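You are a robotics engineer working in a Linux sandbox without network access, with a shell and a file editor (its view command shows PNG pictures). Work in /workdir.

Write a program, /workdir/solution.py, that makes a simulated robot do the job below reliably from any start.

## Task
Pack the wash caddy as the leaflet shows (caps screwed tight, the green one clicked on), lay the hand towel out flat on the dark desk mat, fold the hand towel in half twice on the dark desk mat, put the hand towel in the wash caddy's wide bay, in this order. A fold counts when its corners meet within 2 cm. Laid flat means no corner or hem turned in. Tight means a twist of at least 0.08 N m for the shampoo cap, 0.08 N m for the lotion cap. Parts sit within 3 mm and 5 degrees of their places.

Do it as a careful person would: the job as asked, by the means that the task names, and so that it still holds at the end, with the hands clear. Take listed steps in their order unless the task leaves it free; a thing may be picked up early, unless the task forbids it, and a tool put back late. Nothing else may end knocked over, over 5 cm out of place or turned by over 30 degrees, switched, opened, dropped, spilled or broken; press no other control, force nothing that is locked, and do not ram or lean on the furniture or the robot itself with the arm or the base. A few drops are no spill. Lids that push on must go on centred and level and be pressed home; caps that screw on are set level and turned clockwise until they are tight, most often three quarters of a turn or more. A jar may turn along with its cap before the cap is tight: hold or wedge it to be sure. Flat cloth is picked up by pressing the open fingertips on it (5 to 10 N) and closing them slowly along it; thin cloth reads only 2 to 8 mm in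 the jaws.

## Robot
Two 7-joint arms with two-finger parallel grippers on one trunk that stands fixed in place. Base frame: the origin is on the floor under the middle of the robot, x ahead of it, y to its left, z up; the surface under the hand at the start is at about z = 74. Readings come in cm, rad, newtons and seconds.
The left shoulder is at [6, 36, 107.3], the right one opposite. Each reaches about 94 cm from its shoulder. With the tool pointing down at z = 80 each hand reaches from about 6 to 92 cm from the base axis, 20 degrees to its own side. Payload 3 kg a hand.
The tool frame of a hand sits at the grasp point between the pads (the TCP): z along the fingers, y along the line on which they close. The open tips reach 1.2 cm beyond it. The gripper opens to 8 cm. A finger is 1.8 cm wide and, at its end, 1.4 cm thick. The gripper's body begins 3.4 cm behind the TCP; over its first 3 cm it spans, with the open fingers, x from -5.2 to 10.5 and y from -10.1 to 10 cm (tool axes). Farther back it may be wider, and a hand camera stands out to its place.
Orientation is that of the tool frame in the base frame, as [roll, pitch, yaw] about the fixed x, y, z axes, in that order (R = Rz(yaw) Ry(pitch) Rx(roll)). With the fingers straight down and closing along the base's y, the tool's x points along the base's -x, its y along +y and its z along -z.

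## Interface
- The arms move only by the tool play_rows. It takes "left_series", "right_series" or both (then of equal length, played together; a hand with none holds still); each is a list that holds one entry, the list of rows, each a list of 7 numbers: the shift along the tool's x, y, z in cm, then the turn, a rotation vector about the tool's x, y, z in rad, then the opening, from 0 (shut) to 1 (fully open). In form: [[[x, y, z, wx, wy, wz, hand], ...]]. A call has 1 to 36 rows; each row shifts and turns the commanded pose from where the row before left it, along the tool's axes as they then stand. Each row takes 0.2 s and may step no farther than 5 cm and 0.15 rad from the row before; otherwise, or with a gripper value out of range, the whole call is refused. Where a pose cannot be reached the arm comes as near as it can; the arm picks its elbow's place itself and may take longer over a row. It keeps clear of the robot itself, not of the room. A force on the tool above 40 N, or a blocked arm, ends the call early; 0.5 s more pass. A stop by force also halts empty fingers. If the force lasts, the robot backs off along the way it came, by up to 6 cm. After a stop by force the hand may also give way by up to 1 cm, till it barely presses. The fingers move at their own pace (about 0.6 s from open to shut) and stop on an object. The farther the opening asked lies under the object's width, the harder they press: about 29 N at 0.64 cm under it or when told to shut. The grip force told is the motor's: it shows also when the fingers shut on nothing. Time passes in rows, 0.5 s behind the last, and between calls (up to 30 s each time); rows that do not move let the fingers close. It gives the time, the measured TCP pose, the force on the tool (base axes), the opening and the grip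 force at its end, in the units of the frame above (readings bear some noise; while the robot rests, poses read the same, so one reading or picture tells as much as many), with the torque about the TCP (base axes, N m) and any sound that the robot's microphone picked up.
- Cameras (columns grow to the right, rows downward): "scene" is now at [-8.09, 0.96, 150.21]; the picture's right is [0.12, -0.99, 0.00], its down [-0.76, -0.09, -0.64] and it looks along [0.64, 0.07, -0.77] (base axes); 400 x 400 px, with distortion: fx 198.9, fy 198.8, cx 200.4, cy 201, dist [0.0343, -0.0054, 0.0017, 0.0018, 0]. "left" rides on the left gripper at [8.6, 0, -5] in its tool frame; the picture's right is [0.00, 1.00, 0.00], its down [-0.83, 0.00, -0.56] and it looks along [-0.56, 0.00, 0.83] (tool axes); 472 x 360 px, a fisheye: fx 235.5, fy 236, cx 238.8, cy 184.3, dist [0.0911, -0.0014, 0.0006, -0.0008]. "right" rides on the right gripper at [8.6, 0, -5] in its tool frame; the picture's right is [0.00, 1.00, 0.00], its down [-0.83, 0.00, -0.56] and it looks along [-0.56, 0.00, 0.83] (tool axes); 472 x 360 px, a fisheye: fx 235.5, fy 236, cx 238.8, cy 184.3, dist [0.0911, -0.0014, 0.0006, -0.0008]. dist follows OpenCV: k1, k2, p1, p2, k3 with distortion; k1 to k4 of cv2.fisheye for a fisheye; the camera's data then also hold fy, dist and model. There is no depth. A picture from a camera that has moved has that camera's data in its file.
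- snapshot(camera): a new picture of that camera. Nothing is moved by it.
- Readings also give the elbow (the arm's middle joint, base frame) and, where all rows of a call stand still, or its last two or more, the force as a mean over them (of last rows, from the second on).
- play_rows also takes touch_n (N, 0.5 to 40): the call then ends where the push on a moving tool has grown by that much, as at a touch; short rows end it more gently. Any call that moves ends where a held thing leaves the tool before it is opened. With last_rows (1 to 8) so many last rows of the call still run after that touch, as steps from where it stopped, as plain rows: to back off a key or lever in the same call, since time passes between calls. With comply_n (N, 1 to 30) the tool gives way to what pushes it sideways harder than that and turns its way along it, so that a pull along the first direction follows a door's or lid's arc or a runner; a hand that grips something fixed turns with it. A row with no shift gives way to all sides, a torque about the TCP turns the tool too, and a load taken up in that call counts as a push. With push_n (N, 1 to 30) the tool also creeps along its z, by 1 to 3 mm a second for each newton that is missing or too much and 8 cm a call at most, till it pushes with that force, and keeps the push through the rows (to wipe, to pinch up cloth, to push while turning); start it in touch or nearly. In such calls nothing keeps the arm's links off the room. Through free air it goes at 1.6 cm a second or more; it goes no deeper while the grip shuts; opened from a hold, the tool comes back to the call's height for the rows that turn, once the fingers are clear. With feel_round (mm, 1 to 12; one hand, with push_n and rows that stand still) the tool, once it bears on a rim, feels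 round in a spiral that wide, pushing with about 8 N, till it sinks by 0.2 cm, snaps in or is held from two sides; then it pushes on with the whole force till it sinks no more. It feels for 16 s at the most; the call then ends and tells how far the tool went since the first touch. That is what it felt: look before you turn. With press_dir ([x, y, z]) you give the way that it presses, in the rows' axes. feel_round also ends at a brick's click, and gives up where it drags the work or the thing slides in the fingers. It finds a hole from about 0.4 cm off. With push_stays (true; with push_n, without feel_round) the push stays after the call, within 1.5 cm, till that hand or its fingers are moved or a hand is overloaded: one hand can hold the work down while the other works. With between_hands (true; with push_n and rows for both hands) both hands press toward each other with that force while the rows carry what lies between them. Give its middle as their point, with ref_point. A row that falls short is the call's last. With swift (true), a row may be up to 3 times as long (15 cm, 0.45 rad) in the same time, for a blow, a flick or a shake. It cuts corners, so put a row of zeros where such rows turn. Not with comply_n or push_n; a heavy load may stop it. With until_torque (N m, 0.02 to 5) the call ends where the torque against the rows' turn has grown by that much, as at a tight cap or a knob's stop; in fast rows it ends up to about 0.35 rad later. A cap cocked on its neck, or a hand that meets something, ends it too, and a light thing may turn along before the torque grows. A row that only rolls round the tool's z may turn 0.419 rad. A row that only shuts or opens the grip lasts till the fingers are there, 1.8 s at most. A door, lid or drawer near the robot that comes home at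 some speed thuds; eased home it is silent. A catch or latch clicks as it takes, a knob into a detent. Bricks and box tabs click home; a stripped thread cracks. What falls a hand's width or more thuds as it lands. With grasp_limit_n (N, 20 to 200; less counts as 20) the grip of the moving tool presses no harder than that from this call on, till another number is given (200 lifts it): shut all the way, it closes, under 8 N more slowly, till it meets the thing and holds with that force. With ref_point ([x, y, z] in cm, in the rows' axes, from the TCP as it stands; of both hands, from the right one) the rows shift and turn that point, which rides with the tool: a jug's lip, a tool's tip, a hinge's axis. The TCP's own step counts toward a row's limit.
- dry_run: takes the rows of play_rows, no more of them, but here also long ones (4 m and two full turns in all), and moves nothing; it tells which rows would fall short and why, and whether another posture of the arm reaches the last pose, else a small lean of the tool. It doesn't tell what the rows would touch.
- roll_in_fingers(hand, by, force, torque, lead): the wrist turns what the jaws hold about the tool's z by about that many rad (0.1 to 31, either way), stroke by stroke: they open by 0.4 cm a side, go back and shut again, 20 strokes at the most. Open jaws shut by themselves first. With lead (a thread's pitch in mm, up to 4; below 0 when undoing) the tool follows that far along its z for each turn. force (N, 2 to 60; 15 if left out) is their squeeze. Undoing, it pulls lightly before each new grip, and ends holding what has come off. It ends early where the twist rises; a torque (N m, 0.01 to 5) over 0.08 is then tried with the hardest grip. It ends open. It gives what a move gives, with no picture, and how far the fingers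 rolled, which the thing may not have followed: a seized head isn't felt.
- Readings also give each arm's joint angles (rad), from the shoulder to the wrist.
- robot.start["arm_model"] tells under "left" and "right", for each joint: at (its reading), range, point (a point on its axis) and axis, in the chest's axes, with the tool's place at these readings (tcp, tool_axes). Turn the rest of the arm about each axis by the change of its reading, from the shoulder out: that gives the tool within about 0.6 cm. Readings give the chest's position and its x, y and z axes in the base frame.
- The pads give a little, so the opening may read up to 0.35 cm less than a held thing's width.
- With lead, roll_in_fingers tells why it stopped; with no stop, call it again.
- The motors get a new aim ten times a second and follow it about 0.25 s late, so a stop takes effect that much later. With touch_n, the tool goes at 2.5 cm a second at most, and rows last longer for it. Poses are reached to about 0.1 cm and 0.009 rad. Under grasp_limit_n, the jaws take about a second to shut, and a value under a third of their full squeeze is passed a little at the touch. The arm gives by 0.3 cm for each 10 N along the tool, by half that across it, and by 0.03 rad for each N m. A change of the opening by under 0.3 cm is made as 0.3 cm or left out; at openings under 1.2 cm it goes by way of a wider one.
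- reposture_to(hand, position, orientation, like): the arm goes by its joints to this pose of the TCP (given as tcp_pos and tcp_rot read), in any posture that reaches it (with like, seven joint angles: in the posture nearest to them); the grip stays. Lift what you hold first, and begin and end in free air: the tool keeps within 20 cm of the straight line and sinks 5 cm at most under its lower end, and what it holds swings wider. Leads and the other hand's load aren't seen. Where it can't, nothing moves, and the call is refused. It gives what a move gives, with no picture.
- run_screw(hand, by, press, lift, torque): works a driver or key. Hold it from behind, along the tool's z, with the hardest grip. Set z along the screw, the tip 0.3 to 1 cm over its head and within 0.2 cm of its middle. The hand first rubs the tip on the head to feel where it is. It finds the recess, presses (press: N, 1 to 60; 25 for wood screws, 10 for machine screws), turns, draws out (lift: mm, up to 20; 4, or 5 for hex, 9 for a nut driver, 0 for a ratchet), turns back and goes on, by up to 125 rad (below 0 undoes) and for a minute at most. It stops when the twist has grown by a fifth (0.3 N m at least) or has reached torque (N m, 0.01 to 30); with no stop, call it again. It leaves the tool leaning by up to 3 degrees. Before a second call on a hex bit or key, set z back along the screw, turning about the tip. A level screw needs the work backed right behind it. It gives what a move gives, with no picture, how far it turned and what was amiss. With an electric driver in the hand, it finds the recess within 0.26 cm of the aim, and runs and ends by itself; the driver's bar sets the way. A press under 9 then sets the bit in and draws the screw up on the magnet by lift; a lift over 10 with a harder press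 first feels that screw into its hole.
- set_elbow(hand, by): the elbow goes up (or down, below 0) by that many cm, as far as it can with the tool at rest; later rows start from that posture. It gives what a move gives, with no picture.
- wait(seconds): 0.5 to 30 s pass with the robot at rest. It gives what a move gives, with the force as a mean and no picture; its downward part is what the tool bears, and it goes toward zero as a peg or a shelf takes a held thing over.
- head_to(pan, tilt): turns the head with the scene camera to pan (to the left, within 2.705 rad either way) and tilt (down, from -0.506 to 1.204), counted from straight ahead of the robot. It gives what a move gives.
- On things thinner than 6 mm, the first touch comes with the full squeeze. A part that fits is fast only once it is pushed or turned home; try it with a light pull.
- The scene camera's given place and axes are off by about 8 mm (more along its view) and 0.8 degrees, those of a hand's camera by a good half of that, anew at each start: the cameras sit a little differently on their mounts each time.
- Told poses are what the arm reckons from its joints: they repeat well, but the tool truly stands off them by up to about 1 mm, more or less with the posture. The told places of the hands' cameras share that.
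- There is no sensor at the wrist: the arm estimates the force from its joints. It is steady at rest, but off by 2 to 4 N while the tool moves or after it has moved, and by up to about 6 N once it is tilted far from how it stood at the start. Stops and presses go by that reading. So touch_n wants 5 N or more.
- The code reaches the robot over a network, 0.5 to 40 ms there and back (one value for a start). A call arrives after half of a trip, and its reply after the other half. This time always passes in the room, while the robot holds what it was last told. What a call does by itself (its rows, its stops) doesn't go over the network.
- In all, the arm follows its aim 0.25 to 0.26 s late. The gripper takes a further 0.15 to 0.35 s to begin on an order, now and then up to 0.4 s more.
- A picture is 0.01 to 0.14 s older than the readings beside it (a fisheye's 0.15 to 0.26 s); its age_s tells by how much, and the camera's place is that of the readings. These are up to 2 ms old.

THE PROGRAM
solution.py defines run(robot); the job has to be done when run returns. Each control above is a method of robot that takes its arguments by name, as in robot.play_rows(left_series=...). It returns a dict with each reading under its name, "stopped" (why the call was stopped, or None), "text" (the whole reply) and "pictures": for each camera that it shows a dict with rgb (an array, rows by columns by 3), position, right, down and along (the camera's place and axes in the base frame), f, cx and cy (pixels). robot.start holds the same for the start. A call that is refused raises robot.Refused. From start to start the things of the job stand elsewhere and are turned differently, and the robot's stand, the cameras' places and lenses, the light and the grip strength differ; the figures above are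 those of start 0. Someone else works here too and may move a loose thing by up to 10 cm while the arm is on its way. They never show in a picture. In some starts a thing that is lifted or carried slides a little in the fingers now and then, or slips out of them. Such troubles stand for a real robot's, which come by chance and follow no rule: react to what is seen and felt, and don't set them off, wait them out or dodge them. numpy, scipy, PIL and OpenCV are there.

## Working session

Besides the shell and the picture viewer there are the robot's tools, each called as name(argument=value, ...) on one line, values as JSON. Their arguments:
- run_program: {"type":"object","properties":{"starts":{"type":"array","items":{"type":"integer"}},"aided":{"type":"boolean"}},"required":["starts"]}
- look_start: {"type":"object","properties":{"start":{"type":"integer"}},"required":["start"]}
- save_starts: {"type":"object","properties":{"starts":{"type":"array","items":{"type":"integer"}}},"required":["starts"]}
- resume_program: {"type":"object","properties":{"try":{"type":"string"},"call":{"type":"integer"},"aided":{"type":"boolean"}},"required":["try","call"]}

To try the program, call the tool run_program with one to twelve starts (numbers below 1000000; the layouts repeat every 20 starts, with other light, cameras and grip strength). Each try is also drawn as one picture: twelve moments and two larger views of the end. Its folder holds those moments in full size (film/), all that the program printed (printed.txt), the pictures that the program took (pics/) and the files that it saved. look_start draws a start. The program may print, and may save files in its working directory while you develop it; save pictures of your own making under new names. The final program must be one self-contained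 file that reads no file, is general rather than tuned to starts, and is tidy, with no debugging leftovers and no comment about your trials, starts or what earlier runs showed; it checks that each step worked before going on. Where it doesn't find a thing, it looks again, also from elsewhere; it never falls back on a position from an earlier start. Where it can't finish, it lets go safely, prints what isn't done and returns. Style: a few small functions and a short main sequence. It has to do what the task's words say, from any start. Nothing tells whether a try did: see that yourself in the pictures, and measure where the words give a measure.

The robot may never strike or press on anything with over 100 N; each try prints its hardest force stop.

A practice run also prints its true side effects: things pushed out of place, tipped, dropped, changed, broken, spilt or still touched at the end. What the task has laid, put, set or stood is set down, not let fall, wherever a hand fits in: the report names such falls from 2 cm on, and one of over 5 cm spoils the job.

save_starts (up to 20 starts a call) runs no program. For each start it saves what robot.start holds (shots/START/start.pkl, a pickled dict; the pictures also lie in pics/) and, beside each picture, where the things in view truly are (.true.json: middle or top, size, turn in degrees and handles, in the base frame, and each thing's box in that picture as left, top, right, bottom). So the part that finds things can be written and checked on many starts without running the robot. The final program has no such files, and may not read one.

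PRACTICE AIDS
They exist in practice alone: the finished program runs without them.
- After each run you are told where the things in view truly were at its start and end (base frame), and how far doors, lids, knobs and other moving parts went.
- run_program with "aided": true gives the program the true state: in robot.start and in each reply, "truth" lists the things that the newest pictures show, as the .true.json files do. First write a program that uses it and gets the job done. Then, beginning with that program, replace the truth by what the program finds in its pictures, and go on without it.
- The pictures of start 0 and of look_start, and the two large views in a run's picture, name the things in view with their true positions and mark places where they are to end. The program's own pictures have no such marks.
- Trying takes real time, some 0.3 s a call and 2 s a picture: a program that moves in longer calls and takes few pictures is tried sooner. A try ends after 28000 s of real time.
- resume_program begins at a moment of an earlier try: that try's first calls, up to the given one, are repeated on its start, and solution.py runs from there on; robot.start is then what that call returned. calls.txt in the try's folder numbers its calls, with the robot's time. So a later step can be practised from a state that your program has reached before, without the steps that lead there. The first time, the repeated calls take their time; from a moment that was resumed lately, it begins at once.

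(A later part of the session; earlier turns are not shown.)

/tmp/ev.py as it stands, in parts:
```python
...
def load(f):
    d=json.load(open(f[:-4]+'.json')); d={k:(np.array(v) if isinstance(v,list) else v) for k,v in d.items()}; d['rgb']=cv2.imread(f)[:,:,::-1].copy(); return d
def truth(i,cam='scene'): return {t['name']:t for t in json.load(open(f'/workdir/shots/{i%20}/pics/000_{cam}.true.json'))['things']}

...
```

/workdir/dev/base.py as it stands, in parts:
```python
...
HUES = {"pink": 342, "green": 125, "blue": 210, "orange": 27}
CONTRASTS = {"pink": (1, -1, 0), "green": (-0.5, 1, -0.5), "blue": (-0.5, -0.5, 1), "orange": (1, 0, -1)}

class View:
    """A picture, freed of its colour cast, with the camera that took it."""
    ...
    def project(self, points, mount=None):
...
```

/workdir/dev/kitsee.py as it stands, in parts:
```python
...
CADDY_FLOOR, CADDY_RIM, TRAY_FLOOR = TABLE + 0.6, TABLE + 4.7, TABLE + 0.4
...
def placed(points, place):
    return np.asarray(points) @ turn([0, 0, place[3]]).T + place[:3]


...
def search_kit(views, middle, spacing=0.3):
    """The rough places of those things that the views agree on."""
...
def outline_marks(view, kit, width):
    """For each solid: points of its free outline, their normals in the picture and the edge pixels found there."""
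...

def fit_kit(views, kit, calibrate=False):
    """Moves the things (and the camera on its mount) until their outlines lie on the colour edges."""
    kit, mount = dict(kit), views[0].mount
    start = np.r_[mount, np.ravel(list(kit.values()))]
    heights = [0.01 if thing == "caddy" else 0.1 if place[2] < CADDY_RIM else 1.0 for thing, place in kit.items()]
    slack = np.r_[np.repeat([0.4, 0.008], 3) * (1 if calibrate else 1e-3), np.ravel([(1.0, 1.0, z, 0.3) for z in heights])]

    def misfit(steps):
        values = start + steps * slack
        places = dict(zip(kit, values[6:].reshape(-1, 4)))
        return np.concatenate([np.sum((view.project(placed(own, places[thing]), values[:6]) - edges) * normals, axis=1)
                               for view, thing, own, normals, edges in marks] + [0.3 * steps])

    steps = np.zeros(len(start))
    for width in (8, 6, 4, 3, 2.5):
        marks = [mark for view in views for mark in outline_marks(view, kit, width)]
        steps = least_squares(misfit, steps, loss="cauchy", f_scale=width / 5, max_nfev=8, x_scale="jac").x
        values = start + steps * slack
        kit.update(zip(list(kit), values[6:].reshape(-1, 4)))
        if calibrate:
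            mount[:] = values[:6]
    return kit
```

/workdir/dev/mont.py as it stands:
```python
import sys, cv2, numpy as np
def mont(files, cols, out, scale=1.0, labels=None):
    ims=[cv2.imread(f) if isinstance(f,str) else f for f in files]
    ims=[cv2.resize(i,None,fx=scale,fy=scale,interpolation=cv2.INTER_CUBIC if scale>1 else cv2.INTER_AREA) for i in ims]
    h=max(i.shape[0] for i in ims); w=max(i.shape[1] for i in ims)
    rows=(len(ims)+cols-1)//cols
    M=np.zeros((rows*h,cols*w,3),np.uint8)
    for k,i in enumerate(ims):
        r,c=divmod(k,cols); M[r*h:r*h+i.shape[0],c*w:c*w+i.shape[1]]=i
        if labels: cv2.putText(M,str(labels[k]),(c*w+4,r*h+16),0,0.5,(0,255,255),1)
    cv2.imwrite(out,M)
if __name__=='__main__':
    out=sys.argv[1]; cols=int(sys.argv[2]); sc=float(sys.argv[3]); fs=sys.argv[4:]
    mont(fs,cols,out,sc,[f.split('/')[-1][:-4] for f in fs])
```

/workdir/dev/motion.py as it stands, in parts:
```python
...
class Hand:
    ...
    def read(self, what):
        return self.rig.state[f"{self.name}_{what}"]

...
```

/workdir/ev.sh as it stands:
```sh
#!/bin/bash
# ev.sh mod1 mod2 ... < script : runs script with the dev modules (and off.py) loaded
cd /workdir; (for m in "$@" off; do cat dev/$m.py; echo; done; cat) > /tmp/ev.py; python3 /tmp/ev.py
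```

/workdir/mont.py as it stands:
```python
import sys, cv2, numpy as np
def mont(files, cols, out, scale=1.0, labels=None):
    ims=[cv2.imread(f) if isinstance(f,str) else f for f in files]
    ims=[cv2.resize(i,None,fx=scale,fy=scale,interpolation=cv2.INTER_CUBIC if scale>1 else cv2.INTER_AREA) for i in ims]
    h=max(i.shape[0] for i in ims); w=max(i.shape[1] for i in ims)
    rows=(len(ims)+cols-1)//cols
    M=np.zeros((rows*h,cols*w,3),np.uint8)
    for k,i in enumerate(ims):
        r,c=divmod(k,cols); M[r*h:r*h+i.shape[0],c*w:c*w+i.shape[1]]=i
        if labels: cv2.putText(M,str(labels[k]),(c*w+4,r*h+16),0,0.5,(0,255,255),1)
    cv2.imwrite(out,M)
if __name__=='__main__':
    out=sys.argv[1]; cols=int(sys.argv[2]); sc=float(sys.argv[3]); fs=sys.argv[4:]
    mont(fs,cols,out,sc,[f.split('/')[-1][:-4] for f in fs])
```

```bash
cd /workdir; cat dev/dbg.py dev/off.py; ls dev runs; cat pm.py lg.sh
```

```text
import time as _time, json as _json
_LOG = []
def log(*a):
    s = ' '.join(str(np.round(x, 2).tolist()) if isinstance(x, (np.ndarray, float, np.floating)) else str(x) for x in a)
    with open('log.txt', 'a') as f: f.write(s + '\n')
_LAY = LAYOUTS
def layout(robot):
    return int(np.argmin([np.abs(np.array(l) - robot.start['left_tcp_pos']).sum() for l in _LAY]))
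class Spy:
    def __init__(s, r): s._r = r; s.start = r.start; s.Refused = r.Refused; s.n = 0; s.t0 = _time.time(); s.truth = {t['name']: t for t in r.start.get('truth', [])}
    def __getattr__(s, name):
        def f(**kw):
            r = getattr(s._r, name)(**kw); s.n += 1
            if name == 'snapshot':
                s.truth.update({t['name']: t for t in r.get('truth', [])}); log(f'  #{s.n} snap', kw['camera']); return r
            hs = [h for h in ('left', 'right') if h + '_series' in kw or kw.get('hand') == h]
            o = {k: (np.round(v, 2).tolist() if not isinstance(v, str) else v) for k, v in kw.items() if not k.endswith('series') and k != 'hand'}
            if 't' not in r: log(f'  #{s.n}', name, r['text']); return r
            known = tuple(['t:', 'left_', 'right_', 'chest', 'head', 'left joints', 'right joints'])
            extra = [l for l in r['text'].split('\n') if not l.startswith(known)]
            log(f'  #{s.n} t={r["t"]} r={_time.time()-s.t0:.0f}', '' if name == 'play_rows' else name, o or '', *[f'{h[0]}:p{r[h+"_tcp_pos"]} F{r[h+"_ft_force"]} g{r[h+"_finger_gap"]} q{np.round(r[h+"_joint angles"],1).tolist()}' for h in hs], *[e[:300] for e in extra])
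            return r
        return f
import json, glob, pickle, sys
sys.path.insert(0,'/workdir')
from mont import mont
def load(f):
    d=json.load(open(f[:-4]+'.json')); d={k:(np.array(v) if isinstance(v,list) else v) for k,v in d.items()}; d['rgb']=cv2.imread(f)[:,:,::-1].copy(); return d
def truth(i,cam='scene'): return {t['name']:t for t in json.load(open(f'/workdir/shots/{i%20}/pics/000_{cam}.true.json'))['things']}
dev:
base.py
dbg.py
e1.py
e2.py
e3.py
e4.py
e5.py
e6.py
e7.py
e8.py
e9.py
ex.py
fit0.py
kitsee.py
mont.py
motion.py
off.py

runs:
002_start0
003_start0
003_start8
004_start0
004_start1
004_start10
004_start11
004_start12
004_start17
004_start18
004_start3
004_start4
004_start6
004_start8
004_start9
005_start4
006_start4
007_start4
008_start4
009_start4
010_start4
011_start4
012_start4
import glob,cv2,sys
from mont import mont
cols=int(sys.argv[1]); sc=float(sys.argv[2]); fs=[f for a in sys.argv[3:] for f in sorted(glob.glob(a if a.endswith('png') else f'/workdir/runs/{a}*/pics/*.png'))]
ims=[cv2.rotate(cv2.imread(f),cv2.ROTATE_180) if 'scene' not in f else cv2.imread(f) for f in fs]
mont(ims,cols,'/workdir/v/a.png',sc,[f.split('/')[-3][:3]+f.split('/')[-3][9:]+' '+f.split('/')[-1][:5] for f in fs])
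#!/bin/bash
# compact log view
sed -E "s/ q\[[^]]*\]//g; s/'centre': //; s/'//g; s/ r=[0-9]+//; s/stops so far: [0-9]+, the hardest at [0-9]+ N//; s/stopped in row ([0-9]+) \((left|right) hand\): the force on the tool changed.*/TOUCH@\1/; s/stopped in row ([0-9]+) \((left|right) hand\): the force on the tool passed.*/OVERLOAD@\1/; s/own_corners: //; s/  +/ /g; s/, /,/g" "$@"
```

```bash
cd /workdir; cat dev/motion.py dev/ex.py; cat dev/e3.py
```

```text
import cv2
import numpy as np
from scipy.ndimage import map_coordinates
from scipy.optimize import least_squares
from scipy.spatial.transform import Rotation

UP = np.array([0.0, 0.0, 1.0])
TIP = 1.2


class Trouble(Exception):
    """A step that cannot be finished."""


def turn(vector):
    return Rotation.from_rotvec(vector).as_matrix()


def turn_between(a, b):
    return Rotation.from_matrix(a.T @ b).as_rotvec()


def unit(v):
    return v / (np.linalg.norm(v) + 1e-12)


def heading(v):
    return np.arctan2(v[1], v[0])


def wrap(angle, period=2 * np.pi):
    return (angle + period / 2) % period - period / 2


def at(xy, z):
    return np.array([xy[0], xy[1], z], float)


def down(yaw=0.0, tilt=0.0):
    """Fingers down, the camera looking along yaw; a positive tilt raises the camera."""
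    return turn([0, 0, yaw]) @ turn([0, tilt, 0]) @ np.diag([-1.0, 1.0, -1.0])


class Hand:
    def __init__(self, rig, name):
        self.rig, self.name = rig, name
        self.opening = min(self.gap, 8.0)
        self.shoulder = np.array(rig.state["chest position"]) + [6, 36 if name == "left" else -36, 0]

    def read(self, what):
        return self.rig.state[f"{self.name}_{what}"]

    pos = property(lambda self: np.array(self.read("tcp_pos")))
    rot = property(lambda self: Rotation.from_euler("xyz", self.read("tcp_rot")).as_matrix())
    gap = property(lambda self: self.read("finger_gap"))

    def go(self, pos=None, rot=None, opening=None, **options):
        return self.rig.follow({self: [(pos, rot, opening)]}, **options)

    def go_exactly(self, pos, rot, within=0.06):
        for _ in range(5):
            self.go(pos, rot)
            if np.abs(self.pos - pos).max() < within and np.abs(turn_between(self.rot, rot)).max() < 0.006:
                break


class Rig:
    def __init__(self, robot):
        self.robot, self.state = robot, robot.start
        self.left, self.right = Hand(self, "left"), Hand(self, "right")

    def call(self, tool, **arguments):
        self.state = getattr(self.robot, tool)(**arguments)
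        return self.state

    def follow(self, ways, step=4.0, spin=0.14, rest=0, **options):
        """Takes each hand through its (position, rotation, opening) marks in step; None keeps a value."""
        poses = {hand: [(hand.pos, hand.rot, hand.opening)] for hand in ways}
        for marks in zip(*ways.values()):
            legs = []
            for hand, mark in zip(ways, marks):
                old = poses[hand][-1]
                new = [o if m is None else m for o, m in zip(old, mark)]
                legs.append((hand, old, new[0] - old[0], turn_between(old[1], new[1]), new[2]))
            count = int(np.ceil(max(max(np.linalg.norm(s) / step, np.linalg.norm(w) / spin, 1) for _, _, s, w, _ in legs)))
            for hand, (pos, rot, _), shift, twist, opening in legs:
                poses[hand] += [(pos + shift * k / count, rot @ turn(twist * k / count), opening) for k in range(1, count + 1)]
        rows = {}
        for hand, way in poses.items():
            way += [way[-1]] * rest
            rows[hand] = [[*(a[1].T @ (b[0] - a[0])).tolist(), *turn_between(a[1], b[1]).tolist(), b[2] / 8] for a, b in zip(way, way[1:])]
            hand.opening = way[-1][2]
        for first in range(0, len(next(iter(rows.values()))), 36):
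            series = {f"{hand.name}_series": [r[first:first + 36]] for hand, r in rows.items()}
            if self.call("play_rows", **series, **options)["stopped"]:
                return False
        return True
def show(rig, names, cam='scene'):
    rig.robot.snapshot(camera=cam)
    for n in names:
        t = rig.robot.truth[n]; log('TRUE', n, {k: v for k, v in t.items() if k in ('centre', 'yaw', 'tilt', 'own_corners', 'lies_open', 'top_z')})
def corners(rig, c):
    L, Rh = rig.left, rig.right
    rig.follow({L: [(L.pos + [0, 0, 6], None, None), (np.array([c[0] + 3, c[1] + 42, 106]), down(0, 0.38), 8.0)], Rh: [(Rh.pos + [0, 0, 6], None, None), (np.array([45, c[1] - 8, 100]), down(0.5), 8.0)]}, rest=2)
    show(rig, ['hand towel'], 'left')
    return np.array(rig.robot.truth['hand towel']['own_corners'])
def pinch(rig, spots, o=4.0):
    rig.follow({h: [(at(p, 86), R, o), (at(p, 77.5), R, o)] for h, (p, R) in spots.items()})
    for h, (p, R) in spots.items():
        h.go(at(p, 74), R, step=0.5, touch_n=5)
    for h, (p, R) in spots.items():
        rig.follow({h: [(None, None, x) for x in [o] * 2 + list(np.linspace(o, 0, 8)) + [0, 0]]}, push_n=7, press_dir=(R.T @ -UP).tolist())
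def fit_yaw(h, p, a):
    az = heading(p[:2] - h.shoulder[:2]); return az + wrap(a - az, np.pi)
def release(rig, hands, o=4.0):
    rig.follow({h: [(None, None, x) for x in np.linspace(1, o, 4)] for h in hands}, rest=2)
def hem_grip(rig, spots, o=5.0, a=3.5, roll=0.09, roll2=None, slide=1.0, force=7, n=8, pics=False):
    """spots: hand -> (point on hem, outward normal, yaw)"""
    roll2 = roll if roll2 is None else roll2
    def rot(nn, yaw, r): return turn(np.cross(UP, at(nn, 0)) * r) @ down(yaw)
    P = {h: (p + nn * (o / 2 - a), rot(nn, yaw, roll)) for h, (p, nn, yaw) in spots.items()}
    rig.follow({h: [(at(p, 84), R, o), (at(p, 77.0), R, o)] for h, (p, R) in P.items()})
    for h, (p, R) in P.items(): h.go(at(p, 74), R, step=0.5, touch_n=5)
    rig.follow({h: [(None, None, None)] for h in P}, rest=1, push_n=force)
    if pics: [rig.robot.snapshot(camera=h.name) for h in P]
    xs = list(np.linspace(o, 0, n + 1)[1:]) + [0, 0, 0]
    rig.follow({h: [(h.pos - at(nn, 0) * slide * (o - x) / 2, rot(nn, yaw, roll + (roll2 - roll) * (o - x) / o), x) for x in xs] for h, (p, nn, yaw) in spots.items()}, push_n=force)
    rig.follow({h: [(h.pos + [0, 0, 1.5], None, None)] for h in P}, step=0.75, rest=2)
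    if pics: [rig.robot.snapshot(camera=h.name) for h in P]
    return all(h.gap > 0.1 for h in P)
def show(rig, names, cam='scene'):
    rig.robot.snapshot(camera=cam)
    for n in names:
        t = rig.robot.truth[n]; log('TRUE', n, {k: v for k, v in t.items() if k in ('centre', 'yaw', 'tilt', 'own_corners', 'lies_open', 'top_z')})
def kit(rig):
    T = rig.robot.truth; h = rig.right; c = np.array(T['wash caddy']['centre'])
    sock = {'shampoo': c[:2] + [8.2, -9.75], 'lotion': c[:2] + [0, -9.75], 'mist': c[:2] + [-8.2, -9.75]}
    for n, z in (('shampoo', 82.0), ('mist', 83.0), ('lotion', 82.2)):
        R = down(0, 0.25); show(rig, [n + ' bottle'])
        b = np.array(T[n + ' bottle']['centre'])
        h.go(at(b, 89), R, 6.0, rest=2); show(rig, [n + ' bottle'], 'right')
        b = np.array(T[n + ' bottle']['centre'])
        h.go(at(b, 89), R); h.go_exactly(at(b, z), R); h.go(opening=0, rest=3); show(rig, [n + ' bottle'], 'right')
        h.go(at(b, z + 5.3), R, step=2, rest=2); show(rig, [n + ' bottle'], 'right')
        s = sock[n]; lane = (b[1] + s[1]) / 2
        rig.follow({h: [(at([b[0], lane], z + 5.3), R, None), (at([s[0], lane], z + 5.3), R, None), (at(s, z + 5.3), R, None)]}, step=3)
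        h.go_exactly(at(s, z + 5), R); show(rig, [n + ' bottle'], 'right')
        h.go(at(s, z - 0.5), R, step=1, touch_n=6); h.go(opening=5.5, rest=3); h.go(at(s, 89), R, rest=2); show(rig, [n + ' bottle'], 'right')
    for n, z in (('shampoo', 76.1), ('lotion', 76.1), ('mist', 77.0)):
        R = down(0, 0); show(rig, [n + ' cap'])
        b = np.array(T[n + ' cap']['centre'])
        rig.follow({h: [(at([max(b[0], 39), b[1]], 89), R, 5.5), (at(b, 80), R, 5.5)]}, rest=2); show(rig, [n + ' cap'], 'right')
        b = np.array(T[n + ' cap']['centre'])
        h.go_exactly(at(b, z), R); h.go(opening=0, rest=3); show(rig, [n + ' cap', n + ' bottle'], 'right')
        s = np.array(T[n + ' bottle']['centre']); top = 86.2 if n == 'mist' else 84.6
        R2 = R
        rig.follow({h: [(at(b, 79), R, None), (at([max(b[0], 39), b[1]], 89), R, None), (at([max(s[0], 39), s[1] - 5], top + z - 74.4 + 1), R, None), (at(s, top + z - 74.4 + 1), R, None)]}, step=3)
        h.go_exactly(at(s, top + z - 74.4 + 0.4), R); show(rig, [n + ' cap', n + ' bottle'], 'right')
        h.go(at(s, 83 + z - 74.4), R, step=0.4, touch_n=6); show(rig, [n + ' cap', n + ' bottle'], 'right')
        if n == 'mist':
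            h.go(rest=12, push_n=25); show(rig, [n + ' cap', n + ' bottle'], 'right')
        else:
            for k in range(2):
                rig.call('roll_in_fingers', hand='right', by=12, force=20, torque=0.15, lead=3); show(rig, [n + ' cap', n + ' bottle'], 'right')
            h.opening = h.gap
        h.go(opening=5.5, rest=3); h.go(at([max(s[0], 39), s[1]], 91), R, rest=2); show(rig, [n + ' cap', n + ' bottle'], 'right')

def corners(rig, c):
    L, Rh = rig.left, rig.right
    rig.follow({L: [(L.pos + [0, 0, 6], None, None), (np.array([c[0] + 3, c[1] + 42, 106]), down(0, 0.38), 8.0)], Rh: [(Rh.pos + [0, 0, 6], None, None), (np.array([45, c[1] + 5, 100]), down(0.5), 8.0)]}, rest=2)
    show(rig, ['hand towel'], 'left')
    return np.array(rig.robot.truth['hand towel']['own_corners'])
def pinch(rig, spots, o=4.0):
    rig.follow({h: [(at(p, 86), R, o), (at(p, 77.5), R, o)] for h, (p, R) in spots.items()})
    for h, (p, R) in spots.items():
        h.go(at(p, 74), R, step=0.5, touch_n=5)
    for h, (p, R) in spots.items():
        rig.follow({h: [(None, None, x) for x in [o] * 2 + list(np.linspace(o, 0, 8)) + [0, 0]]}, push_n=7, press_dir=(R.T @ -UP).tolist())
def fit_yaw(h, p, a):
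    az = heading(p[:2] - h.shoulder[:2]); return az + wrap(a - az, np.pi)
def release(rig, hands, o=4.0):
    rig.follow({h: [(None, None, x) for x in np.linspace(1, o, 4)] for h in hands}, rest=2)
def towel(rig, V):
    T = rig.robot.truth; L, Rh = rig.left, rig.right; c = np.array(T['wash caddy']['centre'])
    K = corners(rig, c); m = np.array(T['hand towel']['centre'])
    d = unit((m - K[0])[:2]); x0 = max(c[0] - 15, 37)
    pinch(rig, {L: (K[0, :2] + 2 * d, down(fit_yaw(L, K[0], heading(d))))})
    xm = x0 + 12; yr = c[1] + 25
    Rl = down(np.pi / 2 * V.get('s', 1))
    rig.follow({L: [(L.pos + [0, 0, 10], None, None), (np.array([xm, yr + 46, 121]), Rl, None), (np.array([xm, yr + 20, 96]), Rl, None), (np.array([xm, yr + 6, 82]), Rl, None), (np.array([xm, yr, 76]), Rl, None)]}, step=4)
    release(rig, [L]); K = corners(rig, c)
    # diagonal
    d = unit((K[2] - K[0])[:2])
    pinch(rig, {Rh: (K[0, :2] + 1.8 * d, down(fit_yaw(Rh, K[0], heading(d)))), L: (K[2, :2] - 1.8 * d, down(fit_yaw(L, K[2], heading(d) + V.get('ds', 0))))})
    rr, rl = Rh.rot, L.rot
    def both(x, z, w, rr, rl): return (np.array([x, yr + 19 - w / 2, z]), rr, None), (np.array([x, yr + 19 + w / 2, z]), rl, None)
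    def go2(ms, **kw): return rig.follow({Rh: [m[0] for m in ms], L: [m[1] for m in ms]}, **kw)
    go2([both(xm, 88, 36, rr, rl), both(x0 + 1, 102, 36, rr, rl)], rest=2); rig.robot.snapshot(camera='scene')
    go2([both(x0 + 1, 102, 48, rr, rl)], touch_n=6, step=0.5); w = np.linalg.norm(L.pos - Rh.pos) - 1.5; log('TAUT', w + 1.5); show(rig, ['hand towel'])
    go2([both(x0 + 1, 97, w, rr, rl), both(x0 + 12, 88, w, rr, rl), both(x0 + 21, 80, w, rr, rl), both(x0 + 24, 76, w, rr, rl)], step=3)
    release(rig, [L, Rh]); K = corners(rig, c)
    # long edge: far right corner with near left one, or the other pair
    a, b = (0, 3) if V.get('pair', 0) == 0 else (1, 2)
    if K[a, 1] > K[b, 1]: a, b = b, a
    e = unit((K[b] - K[a])[:2]); n = np.array([-e[1], e[0]]); n *= np.sign(n @ (K.mean(0) - K[a])[:2])
    ins = V.get('ins', 1.5); sk = V.get('sk', 0) * np.sign(e[0] * n[1] - e[1] * n[0])
    ya, yb = fit_yaw(Rh, K[a], heading(n) - sk), fit_yaw(L, K[b], heading(n) + sk)
    pinch(rig, {Rh: (K[a, :2] + ins * (e + n), down(ya)), L: (K[b, :2] + ins * (n - e), down(yb))}, V.get('o', 4.0))
    rot = np.pi / 2 - heading(e); rr, rl = down(ya + rot), down(yb + rot)
    back = (turn([0, 0, rot])[:2, :2] @ n)[0] > 0; log('back', back, rot)
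    xs, sg = (x0 + 27, -1) if back else (x0 - 2, 1)
    w = np.linalg.norm(L.pos - Rh.pos) - 2
    rig.follow({h: [(h.pos + [0, 0, 12], None, None)] for h in (L, Rh)})
    go2([both(xs, 103, w, rr, rl)], rest=2); show(rig, ['hand towel'])
    go2([both(xs, 103, 42, rr, rl)], touch_n=6, step=0.5); w = np.linalg.norm(L.pos - Rh.pos) - 1.0; log('TAUT', w + 1); show(rig, ['hand towel'])
    go2([both(xs, 99, w, rr, rl), both(xs + sg * 11, 91, w, rr, rl), both(xs + sg * 21, 81, w, rr, rl), both(xs + sg * 26, 76, w, rr, rl)], step=3, rest=2)
    show(rig, ['hand towel'], 'left'); rig.robot.snapshot(camera='right')
    release(rig, [L, Rh]); K = corners(rig, c)
    # fold 1: far edge to near edge
    o = np.argsort(K[:, 0]); near = sorted(o[:2], key=lambda i: K[i, 1]); far = sorted(o[2:], key=lambda i: K[i, 1])
    e = unit((K[far[1]] - K[far[0]] + K[near[1]] - K[near[0]])[:2]); n = np.array([-e[1], e[0]]); yaw = heading(-n)
    t0, t1 = V.get('t', (0, 0)); ie = V.get('ie', ins)
    S = {Rh: K[far[0], :2] + ie * e + ins * n, L: K[far[1], :2] - ie * e + ins * n}
    E = {Rh: K[near[0], :2] + ie * e - ins * n, L: K[near[1], :2] - ie * e - ins * n}
    pinch(rig, {h: (S[h], down(yaw, t0)) for h in S}, V.get('o', 4.0))
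    way = [(0.0, 2), (0.2, 7), (0.5, 10), (0.75, 7.5), (0.95, 3.5), (1.0, 1.5)]
    rig.follow({h: [(at(S[h] + (E[h] - S[h]) * u, 75.3 + z), down(yaw, t0 + (t1 - t0) * min(1, u * 1.3)), None) for u, z in way] for h in S}, step=2, rest=2)
    show(rig, ['hand towel'], 'left'); rig.robot.snapshot(camera='right')
    release(rig, [L, Rh]); K = corners(rig, c)
    # fold 2: left end to right end
    S = (K[far[1], :2] + K[near[1], :2]) / 2 - n * 5 - e * 2; E = (K[far[0], :2] + K[near[0], :2]) / 2 - n * 5 + e * 2
    yaw = heading(e); s = 1
    if V.get('flip'): yaw -= np.pi; s = -1
    pinch(rig, {L: (S, down(yaw, s * min(t0, 0.35 if s < 0 else 1)))}, V.get('o2', 6.0)); show(rig, ['hand towel'], 'left')
    way = [(0.0, 2), (0.2, 9), (0.5, 14), (0.75, 10), (0.95, 4.5), (1.0, 2.5)]
    rig.follow({L: [(at(S + (E - S) * u, 75.6 + z), down(yaw, s * (t0 + (t1 - t0) * min(1, u * 1.3))), None) for u, z in way]}, step=2, rest=2)
    show(rig, ['hand towel'], 'left')
    release(rig, [L], 6.0); K = corners(rig, c)
    L.go(np.array([K[:, 0].mean() + 5, K[:, 1].mean() + 5, 88]), down(0, 0.2), rest=2); rig.robot.snapshot(camera='left')
VARS = {8: {}, 10: dict(t=(0.5, -0.35), pair=1), 17: dict(t=(0.3, -0.3), sk=0.78, s=-1), 4: dict(t=(0.5, -0.3), ins=2.5, o=4.0, pair=1, flip=1), 11: dict(t=(0.5, -0.35), ins=1.2, o=2.5, s=-1, o2=4.0),
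        12: dict(t=(0.0, -0.3), ins=2, ie=3.5, o=5, pair=1, o2=8.0), 18: dict(t=(0.6, -0.35), sk=0.78, ins=1.5, ie=1.0, o=3, o2=4.0)}
def run(robot):
    rig = Rig(Spy(robot)); k = layout(robot)
    if k in VARS: towel(rig, VARS[k])
    else: kit(rig)
```

```bash
cd /workdir; cat dev/e7.py dev/e9.py; python3 - <<'P'
import json
for t in json.load(open('shots/0/pics/000_scene.true.json'))['things']: print(t)
P
```

```text
def run(robot):
    rig = Rig(Spy(robot)); L, Rh = rig.left, rig.right; c = np.array([48.5, -17, 76.3])
    K = np.array([[64.8, 9.1], [37.4, 8.7], [37.2, 50.2], [62.2, 50.3]])
    V = VARIANT
    log('VAR', V)
    ends = {Rh: (K[0], K[1], 1), L: (K[3], K[2], -1)}
    X = np.array([1.0, 0])
    spots = {h: (a + [0, s * V['side']], X, s * np.pi / 2) for h, (a, b, s) in ends.items()}
    if not hem_grip(rig, spots, V['o'], V['a'], V['roll'], V.get('roll2'), pics=True): return
    p0 = {h: h.pos[:2] for h in ends}; goal = {h: b + [V['short'], s * V['side']] for h, (a, b, s) in ends.items()}
    def way(fr): return {h: [(at(p0[h] + (goal[h] - p0[h]) * f, 75.5 + z), turn([0, V['tilt'] * f, 0]) @ down(spots[h][2]), None) for f, z in fr] for h in ends}
    rig.follow(way([(0.3, 8), (0.55, 9)]), step=1.5, rest=2); robot.snapshot(camera='right')
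    rig.follow(way([(0.8, 6), (1, V['h'])]), step=1.2, rest=2); show(rig, ['hand towel'], 'right'); robot.snapshot(camera='left')
    rig.follow({h: [(None, None, V['open'])] for h in ends}, rest=3); robot.snapshot(camera='right'); robot.snapshot(camera='left')
    if V.get('sweep'):
        rig.follow({h: [(h.pos + [-V['sweep'], 0, 0], None, None)] for h in ends}, step=0.7, rest=2); robot.snapshot(camera='right')
    corners(rig, c)
def run(robot):
    rig = Rig(Spy(robot)); L, Rh = rig.left, rig.right; c = np.array([48.5, -17, 76.3])
    V = VARIANT
    log('VAR', V)
    Y = np.array([0.0, 1.0]); x = 37.2 + V['mid']
    Rh.go([48, -45, 102], down(0))
    if not hem_grip(rig, {L: (np.array([x, 50.0]), Y, 0)}, V['o'], V['a'], V['roll'], V.get('roll2'), pics=False): return
    p0 = L.pos[:2]; goal = np.array([x + 0.5, 8.8 + V['short']])
    def way(fr): return {L: [(at(p0 + (goal - p0) * f, 75.5 + z), turn([t, 0, 0]) @ down(0), None) for f, z, t in fr]}
    rig.follow(way([(0.35, 12, V['air'] * 0.6), (0.6, 13, V['air']), (0.87, 9, V['air']), (1, V['h'], V['tilt'])]), step=1.5, rest=2)
    L.go(opening=V['open'], rest=3)
    L.go(L.pos + [0, -2, 5]); L.go(L.pos + [0, 6, 6], down(0), rest=2); show(rig, ['hand towel'], 'left')
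    rig.follow({L: [([45, 45, 100], down(0), 8)], Rh: [([46, -10, 100], down(1.6), 8)]})
    Rh.go([44, 12, 92], down(np.pi), rest=2); show(rig, ['hand towel'], 'right')
    K = np.array(rig.robot.truth['hand towel']['own_corners'])[:, :2]
    e = np.array([K[:, 0].mean() + 6.3, K[:, 1].min() + 0.3])
    if not hem_grip(rig, {Rh: (e, -Y, np.pi)}, 7, 5.3, 0.2, 0.32, pics=True): return
    p = Rh.pos
    rig.follow({Rh: [(p + [0, 13, 15], down(np.pi), None), (p + [0, 13, 25], None, None)]}, step=2, rest=2); robot.snapshot(camera='right'); robot.snapshot(camera='scene')
    b = np.array([c[0], c[1] + 5.2])
    rig.follow({Rh: [(at(b + [8.5, 0], 102), down(np.pi / 2), None), (at(b + [8.5, 0], 93), None, None)]}, step=2, spin=0.1, rest=2); robot.snapshot(camera='right')
    rig.follow({Rh: [(at(b + [-5.7, 0], 78.3), None, None)]}, step=1.3, rest=2); show(rig, ['hand towel'], 'right')
    Rh.go(opening=7, rest=3); robot.snapshot(camera='right')
    Rh.go(Rh.pos + [0, 0, 12], rest=2); show(rig, ['hand towel'], 'right')
{'name': 'shampoo bottle', 'centre': [45.0, -27.8, 79.4], 'size': [3.6, 3.6, 10.0], 'yaw': -90.0, 'tilt': 0, 'foot_top_z': [74.4, 84.4], 'box': [271, 209, 287, 228]}
{'name': 'lotion bottle', 'centre': [62.0, -27.8, 79.4], 'size': [3.6, 3.6, 10.0], 'yaw': -90.0, 'tilt': 0, 'foot_top_z': [74.4, 84.4], 'box': [268, 180, 281, 199]}
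{'name': 'mist bottle', 'centre': [53.5, -27.8, 80.2], 'size': [3.6, 3.6, 11.6], 'yaw': -90.0, 'tilt': 0, 'foot_top_z': [74.4, 86.0], 'box': [270, 192, 283, 212]}
{'name': 'shampoo cap', 'centre': [53.5, -34.5, 75.4], 'size': [2.9, 2.9, 2.0], 'yaw': -90.0, 'tilt': 0, 'foot_top_z': [74.4, 76.4], 'box': [285, 206, 293, 213]}
{'name': 'lotion cap', 'centre': [45.0, -34.5, 75.4], 'size': [2.9, 2.9, 2.0], 'yaw': -90.0, 'tilt': 0, 'foot_top_z': [74.4, 76.4], 'box': [288, 221, 296, 229]}
{'name': 'mist cap', 'centre': [62.0, -34.5, 76.2], 'size': [2.9, 2.9, 3.6], 'yaw': -90.0, 'tilt': 0, 'foot_top_z': [74.4, 78.0], 'box': [283, 191, 292, 199]}
{'name': 'hand towel', 'centre': [54.9, 31.5, 76.6], 'corners': [[47.3, 41.1, 74.3], [44.3, 28.4, 75.8], [66.1, 24.2, 75.3], [69.5, 27.6, 74.6]], 'top_z': 80.7, 'own_corners': [[47.3, 41.1, 74.3], [59.6, 38.6, 74.3], [69.5, 27.6, 74.6], [53.3, 38.6, 76.8]], 'lies_open': 0.23, 'box': [128, 176, 172, 212]}
{'name': 'dark desk mat', 'top': [58.5, 9.0, 74.0], 'size': [118.0, 45.6], 'yaw': -90.0}
{'name': "wash caddy's wide bay", 'top': [53.5, -2.4, 74.6], 'size': [19.0, 26.2], 'yaw': -90.0}
{'name': 'wash caddy', 'centre': [53.5, -7.0, 76.3], 'size': [29.0, 27.0, 4.6], 'yaw': -90.0, 'tilt': 0, 'foot_top_z': [74.0, 78.6], 'box': [196, 178, 264, 231]}
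{'name': 'wash caddy leaflet', 'centre': [81.2, -4.0, 87.3], 'size': [42.0, 19.3, 26.5], 'yaw': -86.0, 'tilt': 0, 'foot_top_z': [74.0, 100.5], 'box': [188, 117, 272, 180]}
{'name': 'bottle tray', 'centre': [53.5, -31.0, 74.6], 'size': [13.5, 27.0, 1.2], 'yaw': -90.0, 'tilt': 0, 'foot_top_z': [74.0, 75.2], 'box': [264, 187, 301, 236]}
```

```bash
cd /workdir; ls runs/003_start0/pics | head -40; python3 pm.py 4 0.8 003_start0; ls start0 start0/pics
```

```text
000_left.json
000_left.png
000_right.json
000_right.png
000_scene.json
000_scene.png
027_right.json
027_right.png
029_right.json
029_right.png
031_right.json
031_right.png
033_right.json
033_right.png
036_right.json
036_right.png
038_right.json
038_right.png
040_right.json
040_right.png
043_right.json
043_right.png
045_right.json
045_right.png
047_right.json
047_right.png
start0:
pics

start0/pics:
000_left.json
000_left.png
000_right.json
000_right.png
000_scene.json
000_scene.png
```

View /workdir/v/a.png

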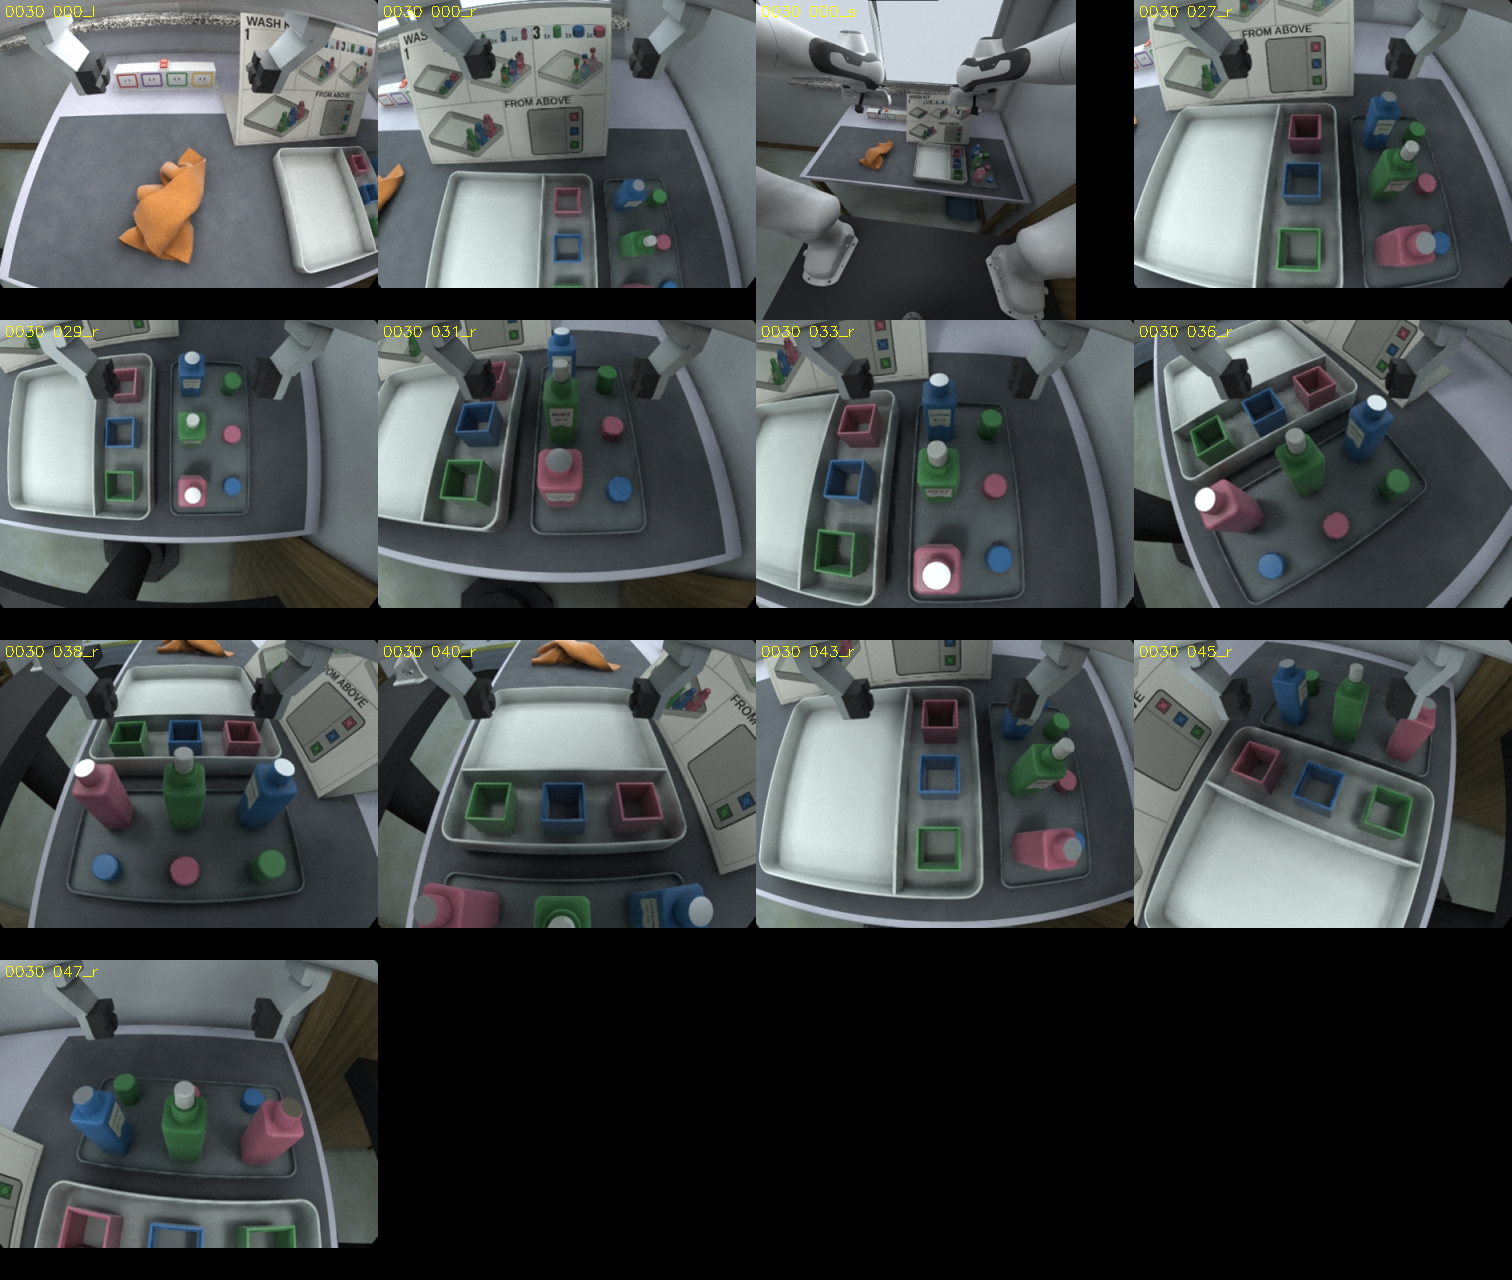

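```bash
cd /workdir; python3 - <<'P'
s=open('dev/kitsee.py').read()
i=s.index('def fit_kit')
s=s[:i]+'''def fit_kit(views, kit, calibrate=False):
    """Moves the things (and the camera on its mount) until their outlines lie on the colour edges."""
    start = np.r_[views[0].mount, np.ravel(list(kit.values()))]
    heights = [0.01 if thing == "caddy" else 0.03 if place[2] < CADDY_RIM else 1.0 for thing, place in kit.items()]
    slack = np.r_[MOUNT_SLACK * calibrate, np.ravel([(1.0, 1.0, z, 0.3) for z in heights])]

    def misfit(values):
        places = dict(zip(kit, values[6:].reshape(-1, 4)))
        return np.concatenate([np.sum((view.project(placed(own, places[thing]), values[:6]) - edges) * normals, axis=1)
                               for view, thing, own, normals, edges in marks])

    values = start
    for width in (8, 6, 4, 3, 2.5):
        marks = [mark for view in views for mark in outline_marks(view, kit, width)]
        values = robust_fit(misfit, values, start, slack, width / 5)
        kit = dict(zip(kit, values[6:].reshape(-1, 4)))
        views[0].mount[:] = values[:6]
    return kit
'''
open('dev/kitsee.py','w').write(s)
s=open('dev/base.py').read()
s=s.replace("from scipy.optimize import least_squares\n","")
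s=s.replace('''CONTRASTS = {''','''MOUNT_SLACK = np.repeat([0.4, 0.008], 3)
CONTRASTS = {''')
s+='''

def robust_fit(misfit, values, expected, slack, scale):
    """Least squares that discounts misfits beyond scale and holds the values to expected +- slack."""
    free = np.flatnonzero(slack)
    nudges = np.diag(slack)[free]
    errors = misfit(values)
    slopes = np.transpose([(misfit(values + 1e-3 * nudge) - errors) / 1e-3 for nudge in nudges])
    steps = np.zeros(len(free))
    for _ in range(12):
        weighted = slopes.T / (1 + ((errors + slopes @ steps) / scale) ** 2)
        steps = -np.linalg.solve(weighted @ slopes + np.eye(len(free)), weighted @ errors + (values - expected)[free] / slack[free])
    return values + steps @ nudges
'''
open('dev/base.py','w').write(s)
P
cat > /tmp/t1.py <<'P'
import time
NAMES={('bottle','pink'):'shampoo bottle',('bottle','green'):'mist bottle',('bottle','blue'):'lotion bottle',('cap','pink'):'shampoo cap',('cap','green'):'mist cap',('cap','blue'):'lotion cap'}
def err(kit,i):
    T=truth(i); out={}
    for k,v in kit.items():
        t=np.array(T['wash caddy']['centre'][:2])+[0,-9.75] if k=='caddy' else np.array(T[NAMES[k]]['centre'][:2])
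        out[k if k=='caddy' else k[0][0]+k[1][0]]=np.r_[v[:2]-t,v[2:]].round(2).tolist()
    return out
for i in (0,8):
  fs=sorted(glob.glob(f'runs/003_start{i}/pics/*right.png'))[1:]
  for sel in (range(10),(0,3,5,7,9),(0,5,9),(3,5,8),(3,6,9)):
    m=np.zeros(6); V=[View(load(fs[k]),m) for k in sel]
    t=time.time(); kit=search_kit(V,np.array(truth(i)['wash caddy']['centre'][:2])+[0,-18]); t1=time.time()-t
    kit=fit_kit(V,kit,True); print(i,sel,round(t1,1),round(time.time()-t,1), err(kit,i), m.round(3))
P
./ev.sh base kitsee < /tmp/t1.py
```

```text
0 range(0, 10) 0.9 2.5 {'caddy': [-0.11, -0.18, 74.62, -0.0], 'bp': [-0.09, -0.19, 74.46, 0.01], 'cp': [-0.06, -0.16, 74.4, 0.03], 'bg': [-0.11, -0.17, 74.47, 0.0], 'cg': [-0.07, -0.15, 74.42, 0.01], 'bb': [-0.16, -0.16, 74.47, -0.01], 'cb': [-0.1, -0.2, 74.4, 0.07]} [-0.24  -0.189 -0.496  0.     0.007 -0.003]
0 (0, 3, 5, 7, 9) 0.5 1.3 {'caddy': [-0.21, -0.16, 74.61, 0.01], 'bp': [-0.08, -0.24, 74.47, 0.01], 'cp': [-0.03, -0.2, 74.4, -0.03], 'bg': [-0.12, -0.16, 74.48, 0.0], 'cg': [-0.04, -0.1, 74.4, 0.07], 'bb': [-0.18, -0.06, 74.48, 0.01], 'cb': [-0.06, -0.31, 74.39, 0.07]} [-0.255 -0.192 -0.511  0.003  0.009 -0.011]
0 (0, 5, 9) 0.3 0.8 {'caddy': [-0.17, -0.19, 74.61, 0.01], 'bp': [-0.06, -0.22, 74.48, 0.0], 'cp': [-0.07, -0.17, 74.4, -0.04], 'bg': [-0.12, -0.18, 74.48, -0.0], 'cg': [-0.07, -0.1, 74.41, -0.02], 'bb': [-0.24, -0.06, 74.49, -0.04], 'cb': [-0.08, -0.25, 74.39, 0.05]} [-0.239 -0.192 -0.454  0.003  0.008 -0.007]
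0 (3, 5, 8) 0.3 0.8 {'caddy': [-0.15, -0.16, 74.61, 0.0], 'bp': [-0.08, -0.2, 74.49, 0.01], 'cp': [-0.04, -0.22, 74.4, -0.02], 'bg': [-0.12, -0.16, 74.48, 0.02], 'cg': [0.01, -0.15, 74.39, 0.1], 'bb': [-0.19, -0.13, 74.49, 0.04], 'cb': [-0.09, -0.28, 74.4, 0.04]} [-0.2   -0.196 -0.536  0.003  0.005 -0.007]
0 (3, 6, 9) 0.3 0.7 {'caddy': [0.04, -0.24, 74.6, -0.01], 'bp': [0.06, -0.09, 74.49, -0.0], 'cp': [-0.05, -0.19, 74.4, -0.01], 'bg': [-0.07, -0.16, 74.48, -0.02], 'cg': [-0.13, -0.24, 74.41, -0.05], 'bb': [-0.2, -0.23, 74.49, -0.01], 'cb': [-0.07, -0.13, 74.4, 0.05]} [-0.094 -0.08  -0.437  0.006 -0.001  0.005]Traceback (most recent call last):
  File "/tmp/ev.py", line 411, in <module>
    m=np.zeros(6); V=[View(load(fs[k]),m) for k in sel]
                                ~~^^^
IndexError: list index out of range
```

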